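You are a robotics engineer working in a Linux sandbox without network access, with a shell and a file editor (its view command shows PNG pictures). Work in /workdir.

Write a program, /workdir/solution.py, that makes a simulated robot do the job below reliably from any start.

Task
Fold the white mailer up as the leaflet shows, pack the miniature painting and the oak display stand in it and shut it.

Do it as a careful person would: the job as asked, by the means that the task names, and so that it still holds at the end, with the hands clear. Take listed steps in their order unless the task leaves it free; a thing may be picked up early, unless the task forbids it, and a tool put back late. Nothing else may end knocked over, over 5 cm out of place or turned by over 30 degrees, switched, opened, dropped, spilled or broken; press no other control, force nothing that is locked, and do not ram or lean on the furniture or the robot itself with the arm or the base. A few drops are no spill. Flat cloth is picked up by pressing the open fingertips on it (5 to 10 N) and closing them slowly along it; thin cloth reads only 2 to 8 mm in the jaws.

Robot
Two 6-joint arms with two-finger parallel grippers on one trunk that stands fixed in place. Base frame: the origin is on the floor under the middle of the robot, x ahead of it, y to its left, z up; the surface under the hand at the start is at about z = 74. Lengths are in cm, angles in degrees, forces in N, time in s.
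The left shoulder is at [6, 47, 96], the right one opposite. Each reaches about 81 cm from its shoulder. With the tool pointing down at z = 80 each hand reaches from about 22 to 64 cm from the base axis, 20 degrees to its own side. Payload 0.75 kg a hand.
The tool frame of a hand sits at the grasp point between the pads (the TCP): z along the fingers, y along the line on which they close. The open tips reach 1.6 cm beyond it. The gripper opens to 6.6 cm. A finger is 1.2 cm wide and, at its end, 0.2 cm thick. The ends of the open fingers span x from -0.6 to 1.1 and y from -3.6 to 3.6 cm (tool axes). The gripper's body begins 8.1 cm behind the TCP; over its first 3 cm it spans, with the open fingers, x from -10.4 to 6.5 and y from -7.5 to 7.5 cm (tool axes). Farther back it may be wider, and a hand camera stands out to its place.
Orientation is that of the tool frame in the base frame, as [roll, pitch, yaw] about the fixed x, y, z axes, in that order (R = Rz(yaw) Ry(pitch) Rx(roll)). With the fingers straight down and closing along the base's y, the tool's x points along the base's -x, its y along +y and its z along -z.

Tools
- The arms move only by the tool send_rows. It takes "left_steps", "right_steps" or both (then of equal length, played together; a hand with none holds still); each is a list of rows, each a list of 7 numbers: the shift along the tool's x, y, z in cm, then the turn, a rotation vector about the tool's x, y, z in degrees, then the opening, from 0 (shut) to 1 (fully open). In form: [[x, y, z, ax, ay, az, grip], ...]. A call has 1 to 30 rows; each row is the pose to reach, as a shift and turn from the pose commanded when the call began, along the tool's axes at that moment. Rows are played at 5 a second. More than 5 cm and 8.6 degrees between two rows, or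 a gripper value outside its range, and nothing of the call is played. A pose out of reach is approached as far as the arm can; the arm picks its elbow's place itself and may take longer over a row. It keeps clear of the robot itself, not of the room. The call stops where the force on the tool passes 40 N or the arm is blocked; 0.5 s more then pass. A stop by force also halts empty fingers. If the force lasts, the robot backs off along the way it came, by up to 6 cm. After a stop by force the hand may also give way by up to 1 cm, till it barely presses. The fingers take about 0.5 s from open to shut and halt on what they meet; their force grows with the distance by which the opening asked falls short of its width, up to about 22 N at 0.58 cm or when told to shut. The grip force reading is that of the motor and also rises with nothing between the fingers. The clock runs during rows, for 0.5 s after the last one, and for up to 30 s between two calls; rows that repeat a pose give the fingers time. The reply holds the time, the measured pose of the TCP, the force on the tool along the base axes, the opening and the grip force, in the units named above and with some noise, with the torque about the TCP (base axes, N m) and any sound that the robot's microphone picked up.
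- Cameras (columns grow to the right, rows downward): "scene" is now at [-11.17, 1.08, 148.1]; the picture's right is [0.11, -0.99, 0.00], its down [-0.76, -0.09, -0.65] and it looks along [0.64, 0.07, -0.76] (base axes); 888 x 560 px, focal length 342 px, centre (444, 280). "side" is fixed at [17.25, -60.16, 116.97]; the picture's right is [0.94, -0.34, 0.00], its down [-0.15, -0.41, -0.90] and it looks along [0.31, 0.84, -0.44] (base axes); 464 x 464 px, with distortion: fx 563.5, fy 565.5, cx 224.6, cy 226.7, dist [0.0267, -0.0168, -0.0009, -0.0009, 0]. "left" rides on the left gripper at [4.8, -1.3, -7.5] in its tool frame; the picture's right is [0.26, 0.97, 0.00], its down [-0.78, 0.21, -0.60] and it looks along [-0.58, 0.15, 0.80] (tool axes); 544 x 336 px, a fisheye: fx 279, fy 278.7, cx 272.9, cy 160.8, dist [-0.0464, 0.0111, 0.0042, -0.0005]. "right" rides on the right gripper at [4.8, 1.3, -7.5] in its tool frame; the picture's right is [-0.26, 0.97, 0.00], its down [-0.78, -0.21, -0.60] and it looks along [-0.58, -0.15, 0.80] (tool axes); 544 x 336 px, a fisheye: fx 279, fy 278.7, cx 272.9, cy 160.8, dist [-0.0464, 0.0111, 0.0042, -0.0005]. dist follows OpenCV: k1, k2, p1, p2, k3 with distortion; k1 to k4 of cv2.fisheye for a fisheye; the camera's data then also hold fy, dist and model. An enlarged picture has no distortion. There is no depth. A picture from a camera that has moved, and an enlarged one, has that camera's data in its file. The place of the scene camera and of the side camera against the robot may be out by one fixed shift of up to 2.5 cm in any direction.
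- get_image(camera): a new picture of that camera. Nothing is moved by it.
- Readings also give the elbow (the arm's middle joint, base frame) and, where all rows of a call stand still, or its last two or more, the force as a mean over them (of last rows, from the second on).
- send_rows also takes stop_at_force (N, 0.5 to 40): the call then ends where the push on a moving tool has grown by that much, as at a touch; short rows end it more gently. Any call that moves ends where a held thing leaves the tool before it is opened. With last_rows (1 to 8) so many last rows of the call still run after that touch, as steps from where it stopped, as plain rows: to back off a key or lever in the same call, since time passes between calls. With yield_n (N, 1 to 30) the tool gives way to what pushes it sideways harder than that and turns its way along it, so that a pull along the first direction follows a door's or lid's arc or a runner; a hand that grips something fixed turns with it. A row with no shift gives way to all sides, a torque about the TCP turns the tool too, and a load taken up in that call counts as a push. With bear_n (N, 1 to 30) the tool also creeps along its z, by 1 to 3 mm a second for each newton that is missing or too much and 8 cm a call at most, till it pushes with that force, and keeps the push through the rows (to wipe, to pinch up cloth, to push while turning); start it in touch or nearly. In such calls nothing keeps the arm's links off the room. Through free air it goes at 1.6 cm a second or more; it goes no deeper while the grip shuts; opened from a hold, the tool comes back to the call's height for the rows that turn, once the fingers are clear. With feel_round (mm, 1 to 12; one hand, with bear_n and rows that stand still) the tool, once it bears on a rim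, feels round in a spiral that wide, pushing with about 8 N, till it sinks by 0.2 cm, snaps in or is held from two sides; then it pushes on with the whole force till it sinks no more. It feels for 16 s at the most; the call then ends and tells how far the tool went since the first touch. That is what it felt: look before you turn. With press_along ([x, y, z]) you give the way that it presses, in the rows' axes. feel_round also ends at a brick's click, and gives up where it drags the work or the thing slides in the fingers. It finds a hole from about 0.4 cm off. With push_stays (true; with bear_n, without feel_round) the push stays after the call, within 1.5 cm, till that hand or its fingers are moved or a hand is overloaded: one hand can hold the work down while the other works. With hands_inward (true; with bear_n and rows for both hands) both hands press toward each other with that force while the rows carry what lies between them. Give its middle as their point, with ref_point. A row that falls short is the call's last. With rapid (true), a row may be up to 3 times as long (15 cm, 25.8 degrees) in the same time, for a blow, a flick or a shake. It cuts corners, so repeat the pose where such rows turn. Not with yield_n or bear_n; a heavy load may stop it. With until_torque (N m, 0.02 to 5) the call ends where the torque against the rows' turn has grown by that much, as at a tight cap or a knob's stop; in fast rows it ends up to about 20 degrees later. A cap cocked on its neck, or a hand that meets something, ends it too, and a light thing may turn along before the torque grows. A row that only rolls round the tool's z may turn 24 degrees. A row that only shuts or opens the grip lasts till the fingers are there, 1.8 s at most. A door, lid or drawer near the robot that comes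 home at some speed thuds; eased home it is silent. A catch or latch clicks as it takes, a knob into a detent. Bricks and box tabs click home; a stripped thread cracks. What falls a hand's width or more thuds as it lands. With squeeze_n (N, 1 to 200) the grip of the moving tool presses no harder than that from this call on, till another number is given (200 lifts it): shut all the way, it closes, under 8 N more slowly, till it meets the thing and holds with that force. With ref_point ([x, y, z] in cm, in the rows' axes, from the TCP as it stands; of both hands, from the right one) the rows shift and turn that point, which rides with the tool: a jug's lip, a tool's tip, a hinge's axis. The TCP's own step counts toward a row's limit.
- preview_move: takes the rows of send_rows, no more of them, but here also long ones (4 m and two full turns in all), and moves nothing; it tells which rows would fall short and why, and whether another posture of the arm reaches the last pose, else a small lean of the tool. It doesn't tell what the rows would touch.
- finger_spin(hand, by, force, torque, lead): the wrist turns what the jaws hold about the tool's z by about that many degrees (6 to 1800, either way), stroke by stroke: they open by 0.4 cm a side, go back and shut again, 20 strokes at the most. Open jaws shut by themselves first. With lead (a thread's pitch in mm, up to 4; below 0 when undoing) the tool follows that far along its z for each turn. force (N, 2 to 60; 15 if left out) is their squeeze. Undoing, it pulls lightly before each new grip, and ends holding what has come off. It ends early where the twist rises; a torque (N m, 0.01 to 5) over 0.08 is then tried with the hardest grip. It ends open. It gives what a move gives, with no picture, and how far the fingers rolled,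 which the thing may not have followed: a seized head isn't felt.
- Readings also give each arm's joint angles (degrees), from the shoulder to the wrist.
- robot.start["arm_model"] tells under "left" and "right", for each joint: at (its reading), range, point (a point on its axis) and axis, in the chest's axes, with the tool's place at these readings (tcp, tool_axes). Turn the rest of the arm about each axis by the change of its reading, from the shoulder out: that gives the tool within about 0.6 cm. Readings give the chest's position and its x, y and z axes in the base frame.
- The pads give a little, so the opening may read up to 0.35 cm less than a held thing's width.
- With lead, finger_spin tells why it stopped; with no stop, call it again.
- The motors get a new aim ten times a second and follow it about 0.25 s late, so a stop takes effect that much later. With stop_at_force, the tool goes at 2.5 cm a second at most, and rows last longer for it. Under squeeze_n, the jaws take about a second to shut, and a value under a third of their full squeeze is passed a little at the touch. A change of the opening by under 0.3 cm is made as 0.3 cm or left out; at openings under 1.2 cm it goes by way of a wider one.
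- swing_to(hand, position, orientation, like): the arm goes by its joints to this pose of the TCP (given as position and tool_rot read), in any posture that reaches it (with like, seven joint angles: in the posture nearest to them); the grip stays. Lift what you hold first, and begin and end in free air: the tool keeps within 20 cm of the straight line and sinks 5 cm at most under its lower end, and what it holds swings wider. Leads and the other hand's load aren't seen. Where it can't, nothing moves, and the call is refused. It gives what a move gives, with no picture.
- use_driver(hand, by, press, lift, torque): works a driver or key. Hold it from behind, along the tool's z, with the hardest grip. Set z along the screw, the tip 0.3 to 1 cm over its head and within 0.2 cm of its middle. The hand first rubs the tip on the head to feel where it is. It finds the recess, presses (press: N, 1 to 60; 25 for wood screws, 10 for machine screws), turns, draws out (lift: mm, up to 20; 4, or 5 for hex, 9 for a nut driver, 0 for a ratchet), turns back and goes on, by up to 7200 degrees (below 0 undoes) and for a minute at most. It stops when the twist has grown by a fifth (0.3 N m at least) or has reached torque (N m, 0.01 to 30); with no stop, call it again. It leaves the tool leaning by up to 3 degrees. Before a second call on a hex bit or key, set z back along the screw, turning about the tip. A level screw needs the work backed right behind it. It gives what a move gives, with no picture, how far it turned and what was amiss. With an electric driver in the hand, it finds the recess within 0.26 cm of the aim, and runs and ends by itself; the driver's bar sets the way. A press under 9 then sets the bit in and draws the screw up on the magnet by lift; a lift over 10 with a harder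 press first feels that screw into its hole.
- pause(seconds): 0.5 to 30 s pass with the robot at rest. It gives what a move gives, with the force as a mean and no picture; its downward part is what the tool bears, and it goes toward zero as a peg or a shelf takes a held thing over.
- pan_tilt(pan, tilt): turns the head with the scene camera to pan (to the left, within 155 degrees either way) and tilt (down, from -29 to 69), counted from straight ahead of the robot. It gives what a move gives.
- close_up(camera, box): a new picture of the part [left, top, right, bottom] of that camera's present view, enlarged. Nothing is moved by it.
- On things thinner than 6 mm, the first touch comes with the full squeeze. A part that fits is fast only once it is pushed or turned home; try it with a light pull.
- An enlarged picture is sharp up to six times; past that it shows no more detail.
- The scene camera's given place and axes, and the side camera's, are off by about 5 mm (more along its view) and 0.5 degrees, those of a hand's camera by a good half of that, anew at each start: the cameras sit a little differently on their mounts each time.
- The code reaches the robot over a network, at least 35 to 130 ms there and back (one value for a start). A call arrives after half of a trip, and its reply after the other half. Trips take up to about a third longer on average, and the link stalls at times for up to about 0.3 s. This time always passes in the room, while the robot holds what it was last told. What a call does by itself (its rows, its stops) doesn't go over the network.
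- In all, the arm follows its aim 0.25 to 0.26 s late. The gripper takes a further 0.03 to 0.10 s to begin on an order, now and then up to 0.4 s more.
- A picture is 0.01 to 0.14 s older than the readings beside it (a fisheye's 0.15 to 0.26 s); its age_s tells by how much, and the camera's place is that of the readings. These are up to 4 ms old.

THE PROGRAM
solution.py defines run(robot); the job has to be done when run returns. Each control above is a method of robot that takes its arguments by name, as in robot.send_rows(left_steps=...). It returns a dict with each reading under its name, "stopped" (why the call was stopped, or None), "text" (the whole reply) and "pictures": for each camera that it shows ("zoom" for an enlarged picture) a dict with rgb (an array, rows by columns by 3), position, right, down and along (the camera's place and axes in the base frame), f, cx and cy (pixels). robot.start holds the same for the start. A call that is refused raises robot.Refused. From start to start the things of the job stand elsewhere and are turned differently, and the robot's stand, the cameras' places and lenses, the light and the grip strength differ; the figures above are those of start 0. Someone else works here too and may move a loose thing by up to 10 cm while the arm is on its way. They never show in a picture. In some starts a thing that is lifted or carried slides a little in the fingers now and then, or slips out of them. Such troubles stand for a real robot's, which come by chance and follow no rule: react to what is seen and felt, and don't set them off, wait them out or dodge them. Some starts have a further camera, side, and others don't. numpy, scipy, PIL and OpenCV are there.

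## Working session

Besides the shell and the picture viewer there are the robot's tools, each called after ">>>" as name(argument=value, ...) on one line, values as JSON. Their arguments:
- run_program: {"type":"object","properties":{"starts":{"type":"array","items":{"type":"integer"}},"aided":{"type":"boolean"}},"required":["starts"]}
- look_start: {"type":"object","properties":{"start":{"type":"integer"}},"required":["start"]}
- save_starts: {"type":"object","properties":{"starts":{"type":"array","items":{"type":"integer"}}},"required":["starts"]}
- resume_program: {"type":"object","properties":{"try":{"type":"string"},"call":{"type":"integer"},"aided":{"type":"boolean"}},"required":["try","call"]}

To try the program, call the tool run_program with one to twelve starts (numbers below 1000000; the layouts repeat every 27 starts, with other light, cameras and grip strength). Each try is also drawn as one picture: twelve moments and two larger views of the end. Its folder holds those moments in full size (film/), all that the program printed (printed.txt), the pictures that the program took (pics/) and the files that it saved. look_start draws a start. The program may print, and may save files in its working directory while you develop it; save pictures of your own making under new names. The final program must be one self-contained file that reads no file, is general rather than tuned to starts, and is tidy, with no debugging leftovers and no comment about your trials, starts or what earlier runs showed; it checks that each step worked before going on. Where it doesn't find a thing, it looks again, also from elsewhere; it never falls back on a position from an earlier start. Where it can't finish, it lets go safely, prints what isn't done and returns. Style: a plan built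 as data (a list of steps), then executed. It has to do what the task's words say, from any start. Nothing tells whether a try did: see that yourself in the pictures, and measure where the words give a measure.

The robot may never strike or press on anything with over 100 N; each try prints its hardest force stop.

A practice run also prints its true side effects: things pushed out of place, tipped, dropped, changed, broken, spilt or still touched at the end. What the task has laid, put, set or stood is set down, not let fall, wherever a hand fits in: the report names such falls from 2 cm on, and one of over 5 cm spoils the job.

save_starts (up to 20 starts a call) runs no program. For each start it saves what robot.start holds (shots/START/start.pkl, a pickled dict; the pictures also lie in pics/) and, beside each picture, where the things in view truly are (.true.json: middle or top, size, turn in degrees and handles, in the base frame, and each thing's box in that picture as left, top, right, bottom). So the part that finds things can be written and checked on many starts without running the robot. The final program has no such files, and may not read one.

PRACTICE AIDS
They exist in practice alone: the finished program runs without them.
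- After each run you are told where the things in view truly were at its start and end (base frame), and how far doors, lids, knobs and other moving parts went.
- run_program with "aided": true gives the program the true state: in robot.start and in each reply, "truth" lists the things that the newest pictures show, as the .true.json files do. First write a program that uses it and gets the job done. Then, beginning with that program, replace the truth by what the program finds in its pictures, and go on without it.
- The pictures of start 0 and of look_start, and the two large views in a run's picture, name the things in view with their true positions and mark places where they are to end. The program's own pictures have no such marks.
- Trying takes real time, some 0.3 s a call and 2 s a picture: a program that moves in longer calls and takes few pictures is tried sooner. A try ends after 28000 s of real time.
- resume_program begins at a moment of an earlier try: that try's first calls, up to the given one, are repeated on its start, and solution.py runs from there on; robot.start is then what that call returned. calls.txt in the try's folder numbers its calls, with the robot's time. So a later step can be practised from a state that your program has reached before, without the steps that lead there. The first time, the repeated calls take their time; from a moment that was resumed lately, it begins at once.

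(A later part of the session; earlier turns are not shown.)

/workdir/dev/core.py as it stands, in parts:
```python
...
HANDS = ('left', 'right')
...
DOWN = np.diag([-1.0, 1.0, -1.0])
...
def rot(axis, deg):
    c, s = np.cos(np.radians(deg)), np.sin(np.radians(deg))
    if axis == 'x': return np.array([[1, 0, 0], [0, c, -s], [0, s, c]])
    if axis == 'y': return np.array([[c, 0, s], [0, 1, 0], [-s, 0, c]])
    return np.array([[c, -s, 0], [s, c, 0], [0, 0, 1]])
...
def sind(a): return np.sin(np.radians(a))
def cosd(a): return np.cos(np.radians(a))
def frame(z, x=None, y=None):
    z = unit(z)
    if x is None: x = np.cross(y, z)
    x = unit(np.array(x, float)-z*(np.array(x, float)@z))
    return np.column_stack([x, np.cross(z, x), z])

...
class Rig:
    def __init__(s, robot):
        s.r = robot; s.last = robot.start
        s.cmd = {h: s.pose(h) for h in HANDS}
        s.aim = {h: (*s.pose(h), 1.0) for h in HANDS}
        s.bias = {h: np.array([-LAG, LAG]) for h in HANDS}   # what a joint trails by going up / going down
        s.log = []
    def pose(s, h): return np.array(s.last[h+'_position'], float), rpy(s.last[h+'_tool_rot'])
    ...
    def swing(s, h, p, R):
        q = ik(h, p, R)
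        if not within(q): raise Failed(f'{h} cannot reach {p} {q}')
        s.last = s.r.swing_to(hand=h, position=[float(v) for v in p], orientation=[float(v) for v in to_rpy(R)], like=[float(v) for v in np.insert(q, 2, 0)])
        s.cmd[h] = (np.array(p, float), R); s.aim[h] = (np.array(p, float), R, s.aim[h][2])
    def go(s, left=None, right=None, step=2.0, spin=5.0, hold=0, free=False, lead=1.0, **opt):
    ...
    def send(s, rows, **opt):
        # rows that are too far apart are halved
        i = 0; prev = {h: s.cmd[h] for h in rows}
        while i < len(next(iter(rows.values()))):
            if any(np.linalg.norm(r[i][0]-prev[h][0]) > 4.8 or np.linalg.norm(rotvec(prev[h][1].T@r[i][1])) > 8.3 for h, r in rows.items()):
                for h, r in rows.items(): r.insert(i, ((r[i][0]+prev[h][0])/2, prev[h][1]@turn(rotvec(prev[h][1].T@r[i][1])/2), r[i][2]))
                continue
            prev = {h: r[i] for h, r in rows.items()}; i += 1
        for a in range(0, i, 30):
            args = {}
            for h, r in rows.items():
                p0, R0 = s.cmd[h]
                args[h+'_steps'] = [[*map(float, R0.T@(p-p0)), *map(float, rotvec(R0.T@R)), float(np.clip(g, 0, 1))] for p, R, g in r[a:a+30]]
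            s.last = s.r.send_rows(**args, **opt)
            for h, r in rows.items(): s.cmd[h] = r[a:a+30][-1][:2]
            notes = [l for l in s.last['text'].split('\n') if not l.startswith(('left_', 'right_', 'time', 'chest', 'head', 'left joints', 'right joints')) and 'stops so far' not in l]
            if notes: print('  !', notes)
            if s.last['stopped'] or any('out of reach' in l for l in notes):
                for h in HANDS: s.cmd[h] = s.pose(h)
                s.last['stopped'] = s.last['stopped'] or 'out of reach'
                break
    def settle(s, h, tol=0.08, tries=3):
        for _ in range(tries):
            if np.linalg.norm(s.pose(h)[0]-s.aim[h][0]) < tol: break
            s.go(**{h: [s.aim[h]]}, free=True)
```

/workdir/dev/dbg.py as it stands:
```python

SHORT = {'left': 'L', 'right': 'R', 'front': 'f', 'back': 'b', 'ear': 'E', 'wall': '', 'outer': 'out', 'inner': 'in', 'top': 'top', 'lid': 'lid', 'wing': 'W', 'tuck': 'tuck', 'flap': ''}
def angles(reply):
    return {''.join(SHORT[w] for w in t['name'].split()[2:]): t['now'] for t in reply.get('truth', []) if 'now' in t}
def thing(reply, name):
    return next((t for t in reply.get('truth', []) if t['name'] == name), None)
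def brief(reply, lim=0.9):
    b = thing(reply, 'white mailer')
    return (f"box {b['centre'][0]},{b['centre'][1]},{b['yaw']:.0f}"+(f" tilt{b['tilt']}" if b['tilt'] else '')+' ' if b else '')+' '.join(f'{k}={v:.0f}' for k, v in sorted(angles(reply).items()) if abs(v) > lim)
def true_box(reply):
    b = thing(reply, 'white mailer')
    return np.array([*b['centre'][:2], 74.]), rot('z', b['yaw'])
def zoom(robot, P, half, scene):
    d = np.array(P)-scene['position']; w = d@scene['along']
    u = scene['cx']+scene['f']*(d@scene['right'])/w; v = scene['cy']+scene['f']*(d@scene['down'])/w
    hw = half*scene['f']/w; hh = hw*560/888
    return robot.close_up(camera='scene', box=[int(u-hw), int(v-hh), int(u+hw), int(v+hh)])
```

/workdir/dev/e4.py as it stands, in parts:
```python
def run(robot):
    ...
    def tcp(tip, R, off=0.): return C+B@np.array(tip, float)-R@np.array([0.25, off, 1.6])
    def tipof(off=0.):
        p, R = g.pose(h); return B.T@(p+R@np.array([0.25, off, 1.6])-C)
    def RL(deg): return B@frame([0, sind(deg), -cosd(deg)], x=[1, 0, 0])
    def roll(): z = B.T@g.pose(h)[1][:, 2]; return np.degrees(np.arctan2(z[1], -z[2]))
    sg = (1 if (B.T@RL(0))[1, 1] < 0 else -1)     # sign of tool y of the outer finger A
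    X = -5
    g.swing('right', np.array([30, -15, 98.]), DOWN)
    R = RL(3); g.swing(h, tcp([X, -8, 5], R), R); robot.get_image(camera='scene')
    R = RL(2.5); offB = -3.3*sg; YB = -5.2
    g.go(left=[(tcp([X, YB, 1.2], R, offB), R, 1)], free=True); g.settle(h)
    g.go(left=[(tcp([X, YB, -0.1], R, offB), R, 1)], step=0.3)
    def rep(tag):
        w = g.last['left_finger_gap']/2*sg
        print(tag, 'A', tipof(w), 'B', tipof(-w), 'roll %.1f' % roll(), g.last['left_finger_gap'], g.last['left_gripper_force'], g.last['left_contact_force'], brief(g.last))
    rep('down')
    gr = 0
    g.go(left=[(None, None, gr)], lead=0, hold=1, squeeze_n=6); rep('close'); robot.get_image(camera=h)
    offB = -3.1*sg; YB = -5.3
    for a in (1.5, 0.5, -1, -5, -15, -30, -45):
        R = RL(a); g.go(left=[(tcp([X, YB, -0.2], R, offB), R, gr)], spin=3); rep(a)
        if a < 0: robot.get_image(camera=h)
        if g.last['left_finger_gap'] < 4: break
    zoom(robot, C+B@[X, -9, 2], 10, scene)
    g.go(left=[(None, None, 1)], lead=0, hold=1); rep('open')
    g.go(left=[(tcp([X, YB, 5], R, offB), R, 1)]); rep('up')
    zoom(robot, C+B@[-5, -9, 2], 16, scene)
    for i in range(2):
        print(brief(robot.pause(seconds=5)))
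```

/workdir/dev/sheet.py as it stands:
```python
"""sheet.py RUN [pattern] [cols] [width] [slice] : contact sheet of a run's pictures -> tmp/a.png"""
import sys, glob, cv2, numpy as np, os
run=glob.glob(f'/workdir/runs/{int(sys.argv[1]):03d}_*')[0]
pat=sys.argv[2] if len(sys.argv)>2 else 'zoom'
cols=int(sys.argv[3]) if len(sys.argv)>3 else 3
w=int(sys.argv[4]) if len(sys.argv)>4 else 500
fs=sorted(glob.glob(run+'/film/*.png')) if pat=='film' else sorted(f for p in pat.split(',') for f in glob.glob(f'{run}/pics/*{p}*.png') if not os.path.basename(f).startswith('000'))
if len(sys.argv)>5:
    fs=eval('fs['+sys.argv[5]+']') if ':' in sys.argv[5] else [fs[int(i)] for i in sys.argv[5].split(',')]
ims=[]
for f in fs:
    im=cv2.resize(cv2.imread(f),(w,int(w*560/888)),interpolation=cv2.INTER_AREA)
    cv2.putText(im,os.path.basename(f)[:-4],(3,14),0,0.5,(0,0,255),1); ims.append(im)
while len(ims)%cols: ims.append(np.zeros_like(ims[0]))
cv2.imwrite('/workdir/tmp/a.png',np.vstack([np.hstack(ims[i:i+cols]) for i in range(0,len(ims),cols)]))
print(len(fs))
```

>>> run_program(starts=[4], aided=true)

```text
start 4: the program ran to its end; ended at 32 s after 25 calls; force stops 0; side effects: none; picture: runs/016_start4/film.png
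truly, at the start (base frame, cm): white mailer middle [36.2, 12.9, 74.1], turned -126.0 degrees; miniature painting middle [35.5, 42.6, 74.9], turned -35.0 degrees; white mailer inside top [36.5, 12.7, 74.3], turned -126.0 degrees; oak display stand middle [43.8, -13.6, 74.8], turned -30.0 degrees; white mailer right wall top middle [27.1, 0.2, 74.1], turned to 0.0 degrees (shut 90.0, open 0.0); white mailer right outer wall middle [29.0, 2.9, 74.1], turned to -0.0 degrees (shut 90.0, open 0.0); white mailer right inner wall middle [25.2, -2.4, 74.1], turned to 0.0 degrees (shut 90.0, open 0.0); white mailer right back ear middle [36.4, -1.4, 74.1], turned to 0.0 degrees (shut 90.0, open 0.0); white mailer right front ear middle [22.6, 8.5, 74.1], turned to -0.0 degrees (shut 90.0, open 0.0); white mailer right lid wing middle [44.1, -5.5, 74.1], turned to 0.0 degrees (shut 90.0, open 0.0); white mailer back wall middle [43.2, 7.9, 74.1], turned to -0.0 degrees (shut 90.0, open 0.0); white mailer front wall middle [29.2, 17.9, 74.1], turned to 0.0 degrees (shut 90.0, open 0.0); white mailer lid middle [50.1, 3.0, 74.1], turned to -0.0 degrees (shut 90.0, open 0.0); white mailer left front ear middle [36.0, 27.2, 74.1], turned to -0.0 degrees (shut 90.0, open 0.0); white mailer left inner wall middle [47.2, 28.2, 74.1], turned to 0.0 degrees (shut 90.0, open 0.0); white mailer left wall top middle [45.3, 25.6, 74.1], turned to 0.0 degrees (shut 90.0, open 0.0)
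truly, at the end (base frame, cm): white mailer middle [36.3, 12.5, 74.2], turned -125.0 degrees; miniature painting middle [35.5, 42.6, 74.9], turned -35.0 degrees; white mailer inside top [36.6, 12.3, 74.3], turned -125.0 degrees; oak display stand middle [43.8, -13.6, 74.8], turned -30.0 degrees; white mailer front wall middle [29.3, 17.5, 74.2], turned to 0.1 degrees (shut 90.0, open 0.0); white mailer left front ear middle [36.0, 26.8, 74.2], turned to 0.0 degrees (shut 90.0, open 0.0); white mailer left outer wall middle [43.4, 22.5, 74.2], turned to 0.0 degrees (shut 90.0, open 0.0); white mailer left wall top middle [45.3, 25.2, 74.2], turned to -0.0 degrees (shut 90.0, open 0.0); white mailer left inner wall middle [47.2, 27.8, 74.2], turned to -0.0 degrees (shut 90.0, open 0.0); white mailer right front ear middle [22.7, 8.0, 74.2], turned to 0.0 degrees (shut 90.0, open 0.0); white mailer back wall middle [43.3, 7.5, 74.2], turned to -0.0 degrees (shut 90.0, open 0.0); white mailer left back ear middle [49.8, 17.0, 74.2], turned to 0.0 degrees (shut 90.0, open 0.0); white mailer right outer wall middle [29.2, 2.5, 74.2], turned to 0.1 degrees (shut 90.0, open 0.0); white mailer right wall top middle [27.3, -0.2, 74.2], turned to 0.0 degrees (shut 90.0, open 0.0); white mailer right back ear middle [36.5, -1.8, 74.2], turned to 0.0 degrees (shut 90.0, open 0.0); white mailer right inner wall middle [25.4, -2.9, 74.2], turned to 0.0 degrees (shut 90.0, open 0.0)
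truly, parts that move: white mailer right wall top turns from 90 (shut) to 0 (open) degrees: 0 at the start, 0 to 0 on the way, 0 at the end; white mailer right outer wall turns from 90 (shut) to 0 (open) degrees: -0 at the start, -0 to 0.1 on the way, 0.1 at the end; white mailer right inner wall turns from 90 (shut) to 0 (open) degrees: 0 at the start, 0 to 0 on the way, 0 at the end; white mailer right back ear turns from 90 (shut) to 0 (open) degrees: 0 at the start, 0 to 0 on the way, 0 at the end; white mailer right front ear turns from 90 (shut) to 0 (open) degrees: -0 at the start, -0 to -0 on the way, 0 at the end; white mailer right lid wing turns from 90 (shut) to 0 (open) degrees: 0 at the start, 0 to 0 on the way, 0 at the end; white mailer back wall turns from 90 (shut) to 0 (open) degrees: -0 at the start, -0 to -0 on the way, -0 at the end; white mailer front wall turns from 90 (shut) to 0 (open) degrees: 0 at the start, 0 to 7.3 on the way, 0.1 at the end
down A [ -5.1  -11.77   0.01] B [-5.08 -5.19  0.29] roll 2.4 6.59 0.3 [-4.8, 5.1, 22.6] box 36.2,12.9,-126 
close A [ -5.1  -11.76   0.01] B [-5.07 -5.3   0.29] roll 2.5 6.47 4.4 [2.2, -1.4, 15.5] box 36.2,12.9,-126 
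1.5 A [ -5.01 -11.24   0.08] B [-5.   -4.95  0.3 ] roll 2.0 6.29 6.2 [-10.9, 9.9, 15.3] box 36.4,12.7,-126 
0.5 A [ -5.01 -11.19   0.16] B [-5.01 -4.91  0.3 ] roll 1.3 6.29 6.7 [-11.3, 12.1, 17.0] box 36.4,12.6,-125 f=1
-1 A [ -5.03 -11.19   0.33] B [-5.04 -4.92  0.31] roll -0.2 6.27 6.4 [-10.5, 9.7, 15.9] box 36.5,12.6,-125 f=3
-5 A [ -5.05 -11.16   0.79] B [-5.08 -4.92  0.31] roll -4.4 6.26 5.9 [-10.1, 10.3, 15.1] box 36.5,12.6,-125 f=7
-15 A [ -5.1  -10.31   1.56] B [-5.12 -5.59  0.36] roll -14.3 4.87 0.2 [-4.3, 4.5, 7.5] box 36.1,12.9,-125 
-30 A [-5.05 -9.07  1.95] B [-5.05 -7.15  0.83] roll -30.3 2.23 0.0 [-11.4, 9.7, 3.8] box 35.6,13.2,-124 
open A [ -4.99 -10.77   3.61] B [-4.99 -5.27  0.39] roll -30.4 6.38 0.1 [-0.1, 0.6, 9.2] box 36.3,12.5,-125 
up A [ -5.06 -10.96   7.97] B [-5.05 -5.29  4.65] roll -30.4 6.58 0.1 [2.3, -2.6, -6.4] box 36.3,12.5,-125 
box 36.3,12.5,-125 
box 36.3,12.5,-125
```

```bash
cd /workdir && sed -i 's/squeeze_n=6/squeeze_n=14/; s/for a in (1.5, 0.5, -1, -5, -15, -30, -45):/for a in (1.5, 0, -3, -6, -9, -12, -16, -22, -30, -45):/; s/tcp(\[X, YB, -0.2\], R, offB), R, gr)\], spin=3)/tcp([X, YB, -0.5], R, offB), R, gr)], spin=3, lead=0)/; s/if a < 0: robot.get_image/if a in (-9, -22, -45): robot.get_image/' dev/e4.py && cat dev/core.py dev/dbg.py dev/e4.py > solution.py
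```

```text
(no output)
```

>>> run_program(starts=[4], aided=true)

```text
start 4: the program ran to its end; ended at 27 s after 17 calls; force stops 0; side effects: none; picture: runs/017_start4/film.png
truly, at the start (base frame, cm): white mailer middle [36.2, 12.9, 74.1], turned -126.0 degrees; miniature painting middle [35.5, 42.6, 74.9], turned -35.0 degrees; white mailer inside top [36.5, 12.7, 74.3], turned -126.0 degrees; oak display stand middle [43.8, -13.6, 74.8], turned -30.0 degrees; white mailer right wall top middle [27.1, 0.2, 74.1], turned to 0.0 degrees (shut 90.0, open 0.0); white mailer right outer wall middle [29.0, 2.9, 74.1], turned to -0.0 degrees (shut 90.0, open 0.0); white mailer right inner wall middle [25.2, -2.4, 74.1], turned to 0.0 degrees (shut 90.0, open 0.0); white mailer right back ear middle [36.4, -1.4, 74.1], turned to 0.0 degrees (shut 90.0, open 0.0); white mailer right front ear middle [22.6, 8.5, 74.1], turned to -0.0 degrees (shut 90.0, open 0.0); white mailer right lid wing middle [44.1, -5.5, 74.1], turned to 0.0 degrees (shut 90.0, open 0.0); white mailer back wall middle [43.2, 7.9, 74.1], turned to -0.0 degrees (shut 90.0, open 0.0); white mailer front wall middle [29.2, 17.9, 74.1], turned to 0.0 degrees (shut 90.0, open 0.0); white mailer lid middle [50.1, 3.0, 74.1], turned to -0.0 degrees (shut 90.0, open 0.0); white mailer left front ear middle [36.0, 27.2, 74.1], turned to -0.0 degrees (shut 90.0, open 0.0); white mailer left inner wall middle [47.2, 28.2, 74.1], turned to 0.0 degrees (shut 90.0, open 0.0); white mailer left wall top middle [45.3, 25.6, 74.1], turned to 0.0 degrees (shut 90.0, open 0.0)
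truly, at the end (base frame, cm): white mailer middle [38.5, 11.2, 74.2], turned -126.0 degrees; miniature painting middle [35.5, 42.6, 74.9], turned -35.0 degrees; white mailer inside top [38.8, 11.0, 74.3], turned -126.0 degrees; oak display stand middle [43.8, -13.6, 74.8], turned -30.0 degrees; white mailer front wall middle [31.5, 16.2, 74.2], turned to 0.0 degrees (shut 90.0, open 0.0); white mailer left front ear middle [38.3, 25.5, 74.2], turned to 0.0 degrees (shut 90.0, open 0.0); white mailer left outer wall middle [45.6, 21.2, 74.2], turned to -0.0 degrees (shut 90.0, open 0.0); white mailer left wall top middle [47.6, 23.9, 74.2], turned to -0.0 degrees (shut 90.0, open 0.0); white mailer right front ear middle [24.9, 6.9, 74.2], turned to 0.0 degrees (shut 90.0, open 0.0); white mailer left inner wall middle [49.5, 26.5, 74.2], turned to 0.0 degrees (shut 90.0, open 0.0); white mailer back wall middle [45.5, 6.2, 74.2], turned to -0.0 degrees (shut 90.0, open 0.0); white mailer left back ear middle [52.0, 15.6, 74.2], turned to 0.0 degrees (shut 90.0, open 0.0); white mailer right outer wall middle [31.3, 1.3, 74.2], turned to -0.0 degrees (shut 90.0, open 0.0); white mailer right wall top middle [29.3, -1.4, 74.2], turned to 0.0 degrees (shut 90.0, open 0.0); white mailer right inner wall middle [27.5, -4.0, 74.2], turned to 0.0 degrees (shut 90.0, open 0.0); white mailer right back ear middle [38.6, -3.0, 74.2], turned to 0.0 degrees (shut 90.0, open 0.0)
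truly, parts that move: white mailer right wall top turns from 90 (shut) to 0 (open) degrees: 0 at the start, 0 to 0 on the way, 0 at the end; white mailer right outer wall turns from 90 (shut) to 0 (open) degrees: -0 at the start, -0 to -0 on the way, -0 at the end; white mailer right inner wall turns from 90 (shut) to 0 (open) degrees: 0 at the start, 0 to 0 on the way, 0 at the end; white mailer right back ear turns from 90 (shut) to 0 (open) degrees: 0 at the start, 0 to 0 on the way, 0 at the end; white mailer right front ear turns from 90 (shut) to 0 (open) degrees: -0 at the start, -0 to -0 on the way, 0 at the end; white mailer right lid wing turns from 90 (shut) to 0 (open) degrees: 0 at the start, 0 to 0 on the way, 0 at the end; white mailer back wall turns from 90 (shut) to 0 (open) degrees: -0 at the start, -0 to -0 on the way, -0 at the end; white mailer front wall turns from 90 (shut) to 0 (open) degrees: 0 at the start, 0 to 0 on the way, 0 at the end
down A [ -5.01 -11.73   0.03] B [-5.03 -5.15  0.33] roll 2.6 6.59 0.1 [-5.2, 5.7, 19.4] box 36.2,12.9,-126 
close A [ -5.02 -10.45   0.1 ] B [-5.02 -6.18  0.32] roll 2.9 4.28 7.7 [-6.3, 6.3, 6.5] box 37.0,12.2,-126 
1.5 A [-4.99 -9.51  0.2 ] B [-4.97 -6.63  0.33] roll 2.6 2.88 6.2 [-11.3, 11.4, 15.8] box 37.8,11.7,-126 
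open A [ -5.03 -11.32   0.16] B [-4.99 -4.74  0.44] roll 2.4 6.59 0.1 [-0.3, 2.0, 0.9] box 38.5,11.2,-126 
up A [ -4.96 -11.53   4.75] B [-4.94 -4.94  4.93] roll 1.5 6.59 0.0 [-1.2, 2.0, -8.5] box 38.5,11.2,-126 
box 38.5,11.2,-126 
box 38.5,11.2,-126
```

```bash
cd /workdir && python - <<'E'
s=open('dev/e4.py').read()
s=s.replace("""    gr = 0
    g.go(left=[(None, None, gr)], lead=0, hold=1, squeeze_n=14)""","""    gr = 5.5/6.6
    g.go(left=[(tcp([X, YB, -1.1], R, offB), R, 1)], step=0.3, lead=0); rep('press')
    g.go(left=[(None, None, gr)], lead=0, hold=1, squeeze_n=14)""")
s=s.replace("tcp([X, YB, -0.5], R, offB)","tcp([X, YB, -1.1], R, offB)").replace("< 4: break","< 5.7: break").replace("R = RL(2.5)","R = RL(2.0)").replace("(1.5, 0, -3,","(1, 0, -3,")
open('dev/e4.py','w').write(s)
E
cat dev/core.py dev/dbg.py dev/e4.py > solution.py
```

```text
(no output)
```

>>> run_program(starts=[4], aided=true)

```text
start 4: the program ran to its end; ended at 37 s after 24 calls; force stops 0; side effects: none; picture: runs/018_start4/film.png
truly, at the start (base frame, cm): white mailer middle [36.2, 12.9, 74.1], turned -126.0 degrees; miniature painting middle [35.5, 42.6, 74.9], turned -35.0 degrees; white mailer inside top [36.5, 12.7, 74.3], turned -126.0 degrees; oak display stand middle [43.8, -13.6, 74.8], turned -30.0 degrees; white mailer right wall top middle [27.1, 0.2, 74.1], turned to 0.0 degrees (shut 90.0, open 0.0); white mailer right outer wall middle [29.0, 2.9, 74.1], turned to -0.0 degrees (shut 90.0, open 0.0); white mailer right inner wall middle [25.2, -2.4, 74.1], turned to 0.0 degrees (shut 90.0, open 0.0); white mailer right back ear middle [36.4, -1.4, 74.1], turned to 0.0 degrees (shut 90.0, open 0.0); white mailer right front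 ear middle [22.6, 8.5, 74.1], turned to -0.0 degrees (shut 90.0, open 0.0); white mailer right lid wing middle [44.1, -5.5, 74.1], turned to 0.0 degrees (shut 90.0, open 0.0); white mailer back wall middle [43.2, 7.9, 74.1], turned to -0.0 degrees (shut 90.0, open 0.0); white mailer front wall middle [29.2, 17.9, 74.1], turned to 0.0 degrees (shut 90.0, open 0.0); white mailer lid middle [50.1, 3.0, 74.1], turned to -0.0 degrees (shut 90.0, open 0.0); white mailer left front ear middle [36.0, 27.2, 74.1], turned to -0.0 degrees (shut 90.0, open 0.0); white mailer left inner wall middle [47.2, 28.2, 74.1], turned to 0.0 degrees (shut 90.0, open 0.0); white mailer left wall top middle [45.3, 25.6, 74.1], turned to 0.0 degrees (shut 90.0, open 0.0)
truly, at the end (base frame, cm): white mailer middle [37.1, 12.0, 74.2], turned -126.0 degrees; miniature painting middle [35.5, 42.6, 74.9], turned -35.0 degrees; white mailer inside top [37.4, 11.8, 74.3], turned -126.0 degrees; oak display stand middle [43.8, -13.6, 74.8], turned -30.0 degrees; white mailer front wall middle [30.2, 17.0, 74.2], turned to 0.1 degrees (shut 90.0, open 0.0); white mailer left front ear middle [37.0, 26.3, 74.2], turned to 0.0 degrees (shut 90.0, open 0.0); white mailer left outer wall middle [44.3, 22.0, 74.2], turned to 0.0 degrees (shut 90.0, open 0.0); white mailer left wall top middle [46.3, 24.6, 74.2], turned to -0.0 degrees (shut 90.0, open 0.0); white mailer left inner wall middle [48.1, 27.2, 74.2], turned to -0.0 degrees (shut 90.0, open 0.0); white mailer right front ear middle [23.5, 7.7, 74.2], turned to 0.0 degrees (shut 90.0, open 0.0); white mailer back wall middle [44.1, 6.9, 74.2], turned to -0.0 degrees (shut 90.0, open 0.0); white mailer left back ear middle [50.7, 16.3, 74.2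], turned to 0.0 degrees (shut 90.0, open 0.0); white mailer right outer wall middle [29.9, 2.0, 74.2], turned to 0.1 degrees (shut 90.0, open 0.0); white mailer right wall top middle [28.0, -0.6, 74.2], turned to 0.0 degrees (shut 90.0, open 0.0); white mailer right back ear middle [37.2, -2.3, 74.2], turned to 0.0 degrees (shut 90.0, open 0.0); white mailer right inner wall middle [26.1, -3.2, 74.2], turned to 0.0 degrees (shut 90.0, open 0.0)
truly, parts that move: white mailer right wall top turns from 90 (shut) to 0 (open) degrees: 0 at the start, 0 to 0 on the way, 0 at the end; white mailer right outer wall turns from 90 (shut) to 0 (open) degrees: -0 at the start, -0 to 0.1 on the way, 0.1 at the end; white mailer right inner wall turns from 90 (shut) to 0 (open) degrees: 0 at the start, 0 to 0 on the way, 0 at the end; white mailer right back ear turns from 90 (shut) to 0 (open) degrees: 0 at the start, 0 to 0 on the way, 0 at the end; white mailer right front ear turns from 90 (shut) to 0 (open) degrees: -0 at the start, -0 to -0 on the way, 0 at the end; white mailer right lid wing turns from 90 (shut) to 0 (open) degrees: 0 at the start, 0 to 0 on the way, 0 at the end; white mailer back wall turns from 90 (shut) to 0 (open) degrees: -0 at the start, -0 to -0 on the way, -0 at the end; white mailer front wall turns from 90 (shut) to 0 (open) degrees: 0 at the start, 0 to 9.2 on the way, 0.1 at the end
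down A [ -5.07 -11.62   0.05] B [-5.08 -5.12  0.31] roll 2.3 6.51 0.1 [-5.2, 6.5, 18.2] box 36.3,12.8,-126 
press A [ -5.08 -11.58   0.03] B [-5.1  -5.    0.31] roll 2.5 6.59 0.1 [-5.1, 6.4, 34.7] box 36.4,12.8,-126 
close A [ -5.02 -11.37   0.02] B [-5.04 -5.35  0.3 ] roll 2.6 6.03 9.9 [-11.7, 11.0, 31.7] box 36.3,12.8,-126 
1 A [ -4.97 -10.9    0.03] B [-4.99 -5.04  0.29] roll 2.5 5.87 4.9 [-15.5, 14.1, 26.2] box 36.7,12.4,-126 
0 A [ -4.96 -10.63   0.09] B [-4.96 -4.85  0.28] roll 1.9 5.78 3.7 [-12.7, 12.0, 20.5] box 36.9,12.2,-126 
-3 A [ -4.98 -10.61   0.39] B [-4.99 -4.84  0.28] roll -1.1 5.77 3.5 [-10.7, 11.3, 18.7] box 36.9,12.2,-126 f=3
-6 A [ -5.01 -10.6    0.69] B [-5.03 -4.84  0.3 ] roll -3.9 5.77 2.7 [-8.6, 9.4, 17.5] box 36.9,12.2,-126 f=6
-9 A [ -5.03 -10.54   0.99] B [-5.06 -4.83  0.29] roll -7.0 5.75 3.6 [-7.6, 10.5, 16.7] box 36.9,12.2,-126 f=9
-12 A [ -5.08 -10.37   1.26] B [-5.09 -4.85  0.31] roll -9.8 5.6 0.2 [-5.7, 7.6, 14.2] box 36.9,12.2,-126 
open A [ -5.06 -10.84   1.45] B [-5.08 -4.38  0.32] roll -9.9 6.55 0.0 [-2.2, 2.9, 2.1] box 37.2,12.0,-126 
up A [ -4.96 -11.57   6.18] B [-4.96 -5.13  4.77] roll -12.3 6.59 0.1 [-1.6, 1.6, -8.8] box 37.1,12.0,-126 
box 37.1,12.0,-126 
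box 37.1,12.0,-126
```

```bash
cd /workdir && python - <<'E'
s=open('dev/e4.py').read()
s=s.replace("gr = 5.5/6.6","gr = 4.6/6.6").replace("< 5.7: break","< 4.9: break").replace("squeeze_n=14","squeeze_n=10")
s=s.replace("""    g.go(left=[(None, None, gr)], lead=0, hold=1""","""    g.go(left=[(None, None, 6.2/6.6)], lead=0, hold=1); rep('pre')
    g.go(left=[(tcp([X, YB, -1.3], RL(0), -3.1*sg), RL(0), 6.2/6.6)], lead=0, hold=1); rep('pre2')
    g.go(left=[(None, None, gr)], lead=0, hold=1""")
s=s.replace("(1, 0, -3, -6, -9, -12, -16, -22, -30, -45)","(-1.5, -3, -6, -9, -12, -16, -22, -30, -45)").replace("tcp([X, YB, -1.1], R, offB), R, gr)","tcp([X, YB, -1.6], R, offB), R, gr)")
open('dev/e4.py','w').write(s)
E
cat dev/core.py dev/dbg.py dev/e4.py > solution.py
```

```text
(no output)
```

>>> run_program(starts=[4], aided=true)

```text
start 4: the program ran to its end; ended at 44 s after 31 calls; force stops 0; side effects: mailer is still touched; picture: runs/019_start4/film.png
truly, at the start (base frame, cm): white mailer middle [36.2, 12.9, 74.1], turned -126.0 degrees; miniature painting middle [35.5, 42.6, 74.9], turned -35.0 degrees; white mailer inside top [36.5, 12.7, 74.3], turned -126.0 degrees; oak display stand middle [43.8, -13.6, 74.8], turned -30.0 degrees; white mailer right wall top middle [27.1, 0.2, 74.1], turned to 0.0 degrees (shut 90.0, open 0.0); white mailer right outer wall middle [29.0, 2.9, 74.1], turned to -0.0 degrees (shut 90.0, open 0.0); white mailer right inner wall middle [25.2, -2.4, 74.1], turned to 0.0 degrees (shut 90.0, open 0.0); white mailer right back ear middle [36.4, -1.4, 74.1], turned to 0.0 degrees (shut 90.0, open 0.0); white mailer right front ear middle [22.6, 8.5, 74.1], turned to -0.0 degrees (shut 90.0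, open 0.0); white mailer right lid wing middle [44.1, -5.5, 74.1], turned to 0.0 degrees (shut 90.0, open 0.0); white mailer back wall middle [43.2, 7.9, 74.1], turned to -0.0 degrees (shut 90.0, open 0.0); white mailer front wall middle [29.2, 17.9, 74.1], turned to 0.0 degrees (shut 90.0, open 0.0); white mailer lid middle [50.1, 3.0, 74.1], turned to -0.0 degrees (shut 90.0, open 0.0); white mailer left front ear middle [36.0, 27.2, 74.1], turned to -0.0 degrees (shut 90.0, open 0.0); white mailer left inner wall middle [47.2, 28.2, 74.1], turned to 0.0 degrees (shut 90.0, open 0.0); white mailer left wall top middle [45.3, 25.6, 74.1], turned to 0.0 degrees (shut 90.0, open 0.0)
truly, at the end (base frame, cm): white mailer middle [36.6, 12.7, 77.2], turned -123.0 degrees; miniature painting middle [35.5, 42.6, 74.9], turned -35.0 degrees; white mailer inside top [37.0, 12.5, 77.3], turned -123.0 degrees; oak display stand middle [43.8, -13.6, 74.8], turned -30.0 degrees; white mailer left front ear middle [35.9, 26.6, 80.3], turned to 0.0 degrees (shut 90.0, open 0.0); white mailer front wall middle [29.6, 17.2, 78.7], turned to 17.7 degrees (shut 90.0, open 0.0); white mailer left outer wall middle [43.4, 22.9, 79.0], turned to -0.0 degrees (shut 90.0, open 0.0); white mailer left wall top middle [45.1, 25.6, 79.4], turned to -0.0 degrees (shut 90.0, open 0.0); white mailer left inner wall middle [46.9, 28.3, 79.9], turned to -0.0 degrees (shut 90.0, open 0.0); white mailer left back ear middle [50.0, 17.6, 78.3], turned to 0.0 degrees (shut 90.0, open 0.0); white mailer back wall middle [43.9, 8.1, 76.6], turned to 0.3 degrees (shut 90.0, open 0.0); white mailer right front ear middle [23.4, 7.6, 77.0], turned to 0.0 degrees (shut 90.0, open 0.0); white mailer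 right outer wall middle [29.9, 2.6, 75.5], turned to 1.5 degrees (shut 90.0, open 0.0); white mailer right wall top middle [28.1, -0.2, 75.1], turned to 0.4 degrees (shut 90.0, open 0.0); white mailer right back ear middle [37.5, -1.3, 75.0], turned to 0.4 degrees (shut 90.0, open 0.0); white mailer left lid wing middle [56.6, 12.0, 77.6], turned to 0.0 degrees (shut 90.0, open 0.0)
truly, parts that move: white mailer right wall top turns from 90 (shut) to 0 (open) degrees: 0 at the start, 0 to 0.4 on the way, 0.4 at the end; white mailer right outer wall turns from 90 (shut) to 0 (open) degrees: -0 at the start, -0 to 1.5 on the way, 1.5 at the end; white mailer right inner wall turns from 90 (shut) to 0 (open) degrees: 0 at the start, 0 to 0 on the way, 0 at the end; white mailer right back ear turns from 90 (shut) to 0 (open) degrees: 0 at the start, 0 to 0.4 on the way, 0.4 at the end; white mailer right front ear turns from 90 (shut) to 0 (open) degrees: -0 at the start, -0 to -0 on the way, 0 at the end; white mailer right lid wing turns from 90 (shut) to 0 (open) degrees: 0 at the start, 0 to 0 on the way, 0 at the end; white mailer back wall turns from 90 (shut) to 0 (open) degrees: -0 at the start, -0 to 0.3 on the way, 0.3 at the end; white mailer front wall turns from 90 (shut) to 0 (open) degrees: 0 at the start, 0 to 45 on the way, 17.7 at the end
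down A [ -5.11 -11.64   0.04] B [-5.09 -5.05  0.32] roll 2.4 6.59 0.0 [-3.0, 3.7, 16.3] box 36.2,12.9,-126 
press A [ -5.12 -11.62   0.03] B [-5.1  -5.03  0.31] roll 2.4 6.59 0.8 [-9.9, 11.9, 29.9] box 36.2,12.9,-126 
pre A [ -5.12 -11.62   0.02] B [-5.11 -5.05  0.3 ] roll 2.4 6.57 10.2 [-13.2, 12.6, 33.7] box 36.2,12.9,-126 
pre2 A [ -4.97 -10.75   0.07] B [-4.96 -4.48  0.31] roll 2.2 6.27 3.3 [-13.7, 13.1, 23.3] box 36.8,12.3,-126 
close A [ -4.95 -10.6    0.1 ] B [-4.96 -4.36  0.32] roll 2.0 6.24 9.7 [-11.0, 9.9, 23.7] box 36.9,12.2,-126 
-1.5 A [ -4.97 -10.59   0.2 ] B [-4.98 -4.35  0.32] roll 1.1 6.24 9.8 [-14.1, 13.8, 27.1] box 36.9,12.2,-126 f=1
-3 A [ -4.96 -10.6    0.37] B [-4.97 -4.36  0.33] roll -0.4 6.24 9.0 [-12.7, 13.4, 26.7] box 36.9,12.2,-126 f=3
-6 A [ -5.   -10.58   0.67] B [-5.02 -4.36  0.31] roll -3.3 6.23 9.4 [-11.7, 11.7, 24.8] box 36.9,12.2,-126 f=6
-9 A [ -5.03 -10.54   1.  ] B [-5.07 -4.36  0.32] roll -6.3 6.22 9.1 [-11.1, 11.3, 22.9] box 36.9,12.2,-126 f=9
-12 A [ -5.02 -10.47   1.34] B [-5.07 -4.33  0.34] roll -9.3 6.22 8.3 [-10.4, 11.2, 22.7] box 36.9,12.2,-126 f=13
-16 A [ -5.09 -10.33   1.8 ] B [-5.15 -4.33  0.35] roll -13.6 6.17 7.4 [-12.2, 11.3, 25.3] box 36.9,12.2,-126 f=17
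-22 A [ -5.11 -10.12   2.41] B [-5.18 -4.32  0.37] roll -19.4 6.15 9.9 [-9.5, 9.9, 21.6] box 36.9,12.2,-126 f=24
-30 A [-5.15 -9.76  3.05] B [-5.15 -4.83  0.39] roll -28.4 5.6 10.2 [-10.9, 9.9, 22.0] box 36.9,12.2,-126 f=30
-45 A [-5.12 -8.85  4.25] B [-5.16 -4.74  0.44] roll -42.8 5.6 9.9 [-6.3, 7.4, 18.4] box 36.9,12.2,-126 f=45
open A [-5.18 -9.28  4.76] B [-5.17 -4.72  0.39] roll -43.8 6.31 0.0 [-11.1, 11.8, 21.7] box 36.9,12.2,-126 f=18
up A [-5.15 -9.95  9.05] B [-5.13 -5.36  4.32] roll -45.8 6.59 0.1 [10.8, -10.7, -8.0] box 36.7,12.7,-124 tilt9 Rout=2 f=18
box 36.6,12.7,-123 tilt9 Rout=2 f=18
box 36.6,12.7,-123 tilt9 Rout=2 f=18
```

```bash
cd /workdir && python dev/sheet.py 019 left,zoom 3 520 1:
```

```text
5
```

View /workdir/tmp/a.png

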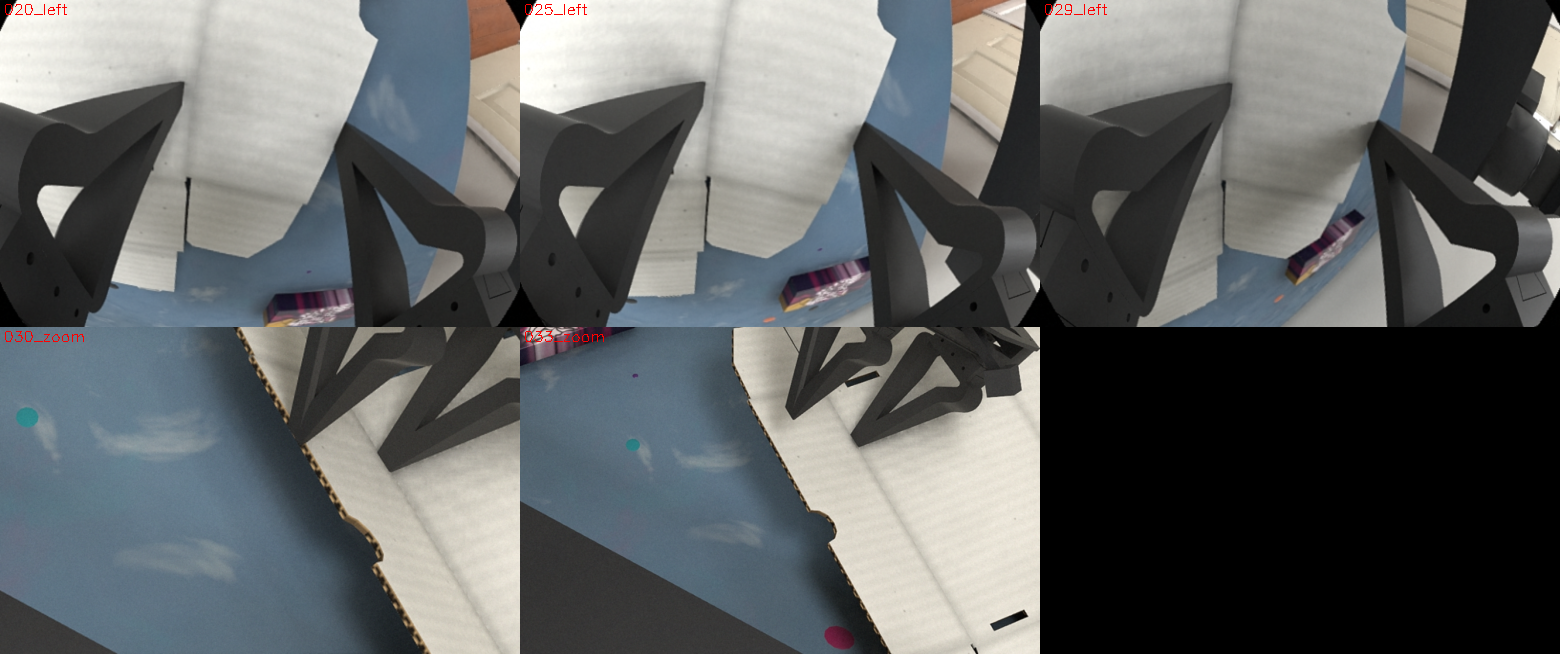

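```bash
cd /workdir
python - <<'E'
s=open('/workdir/dev/core.py').read()
s=s.replace("            notes = [","            s.trace.append(({h: s.cmd[h] for h in HANDS}, {k: v for k, v in s.last.items() if k not in ('pictures', 'text')}))\n            notes = [")
s=s.replace("        s.log = []","        s.log = []; s.trace = []")
open('/workdir/dev/core.py','w').write(s)
E
cat > dev/e5.py <<'E'
def run(robot):
    g = Rig(robot)
    try: body(robot, g)
    finally: pickle.dump(g.trace, open('trace.pkl', 'wb'))
def body(robot, g):
    scene = robot.start['pictures']['scene']
    C, B = true_box(robot.start)
    h = 'left'
    def tcp(tip, R, off=0.): return C+B@np.array(tip, float)-R@np.array([0.25, off, 1.6])
    def tipof(off=0.):
        p, R = g.pose(h); return B.T@(p+R@np.array([0.25, off, 1.6])-C)
    def RL(deg, yaw=0): return B@rot('x', deg)@rot('z', yaw)@frame([0, 0, -1], x=[1, 0, 0])
    def roll(): z = B.T@g.pose(h)[1][:, 2]; return np.degrees(np.arctan2(z[1], -z[2]))
    sg = (1 if (B.T@RL(0))[1, 1] < 0 else -1)     # sign of tool y of the outer finger A
    X = -5
    def rep(tag):
        w = g.last['left_finger_gap']/2*sg
        print(tag, 'A', tipof(w)[1:], 'B', tipof(-w)[1:], 'roll %.1f' % roll(), g.last['left_finger_gap'], g.last['left_gripper_force'], 'Fz', g.last['left_contact_force'][2], 'M', (B.T@g.last['left_torque'])[0].round(2), brief(g.last))
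    def at(a, YB, z, gap, gr, yaw=0, **o):
        R = RL(a, yaw); g.go(left=[(tcp([X, YB, z], R, -gap/2*sg), R, gr/6.6)], **o)
    g.swing('right', np.array([30, -15, 98.]), DOWN)
    R = RL(3); g.swing(h, tcp([X, -8, 5], R), R); robot.get_image(camera='scene')
    YB = -5.3
    at(2, YB, 1.2, 6.6, 6.6, 8, free=True); g.settle(h)
    at(2, YB, -0.1, 6.6, 6.6, 8, step=0.3); rep('down')
    at(0, YB, -1.3, 6.6, 6.6, 8, lead=0); rep('press')
    at(0, YB, -1.5, 6.2, 4.6, 8, lead=0, hold=1, squeeze_n=10); rep('close')
    for a in (-2, -15, -30, -45, -55):
        at(a, YB, -1.6, 6.2, 4.6, 8, lead=0, spin=3); rep(a)
    at(-55, YB, -1.0, 6.6, 6.6, 8, lead=0, hold=1); rep('open')
    at(0, YB, -1.0, 6.6, 6.6, 0, lead=0); rep('back'); robot.get_image(camera=h)
    at(0, YB, -1.3, 5.6, 4.0, 0, lead=0, hold=1, squeeze_n=7); rep('close')
    for a in (-15, -30, -45, -55):
        at(a, YB, -1.4, 5.4, 4.0, 0, lead=0, spin=3); rep(a)
    robot.get_image(camera=h)
    at(-55, YB, -0.8, 6.6, 6.6, 0, lead=0, hold=1); rep('open')
    at(0, YB, -0.3, 6.6, 6.6, 0, lead=0); rep('back')
    at(0, YB, 2, 6.6, 6.6, 0); rep('up')
    robot.get_image(camera='scene'); C, B = true_box(g.last)
    def pinch(phi, gr, r=1.5, dz=-0.1, **o):
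        R = RL(90-phi); g.go(left=[(tcp([X, -5.65-r*cosd(phi), 0.15+dz+r*sind(phi)], R), R, gr/6.6)], **o); rep(f'pinch {phi} {gr}')
    pinch(65, 4); pinch(65, 0, hold=1, squeeze_n=200); robot.get_image(camera=h)
    for p in (80, 95, 110, 125): pinch(p, 0)
    robot.get_image(camera=h)
    for p in (110, 95): pinch(p, 0)
    pinch(95, 4, hold=1); print(brief(robot.pause(seconds=10)))
    pinch(95, 0, hold=1)
    for p in (110, 125, 135, 105): pinch(p, 0)
    pinch(105, 4, hold=1); print(brief(robot.pause(seconds=20)))
    for p in (80, 95, 110, 125): pinch(p, 6.6, r=8)
    zoom(robot, C+B@[-5, -9, 2], 16, scene)
E
cat dev/core.py dev/dbg.py dev/e5.py > solution.py
```

```text
(no output)
```

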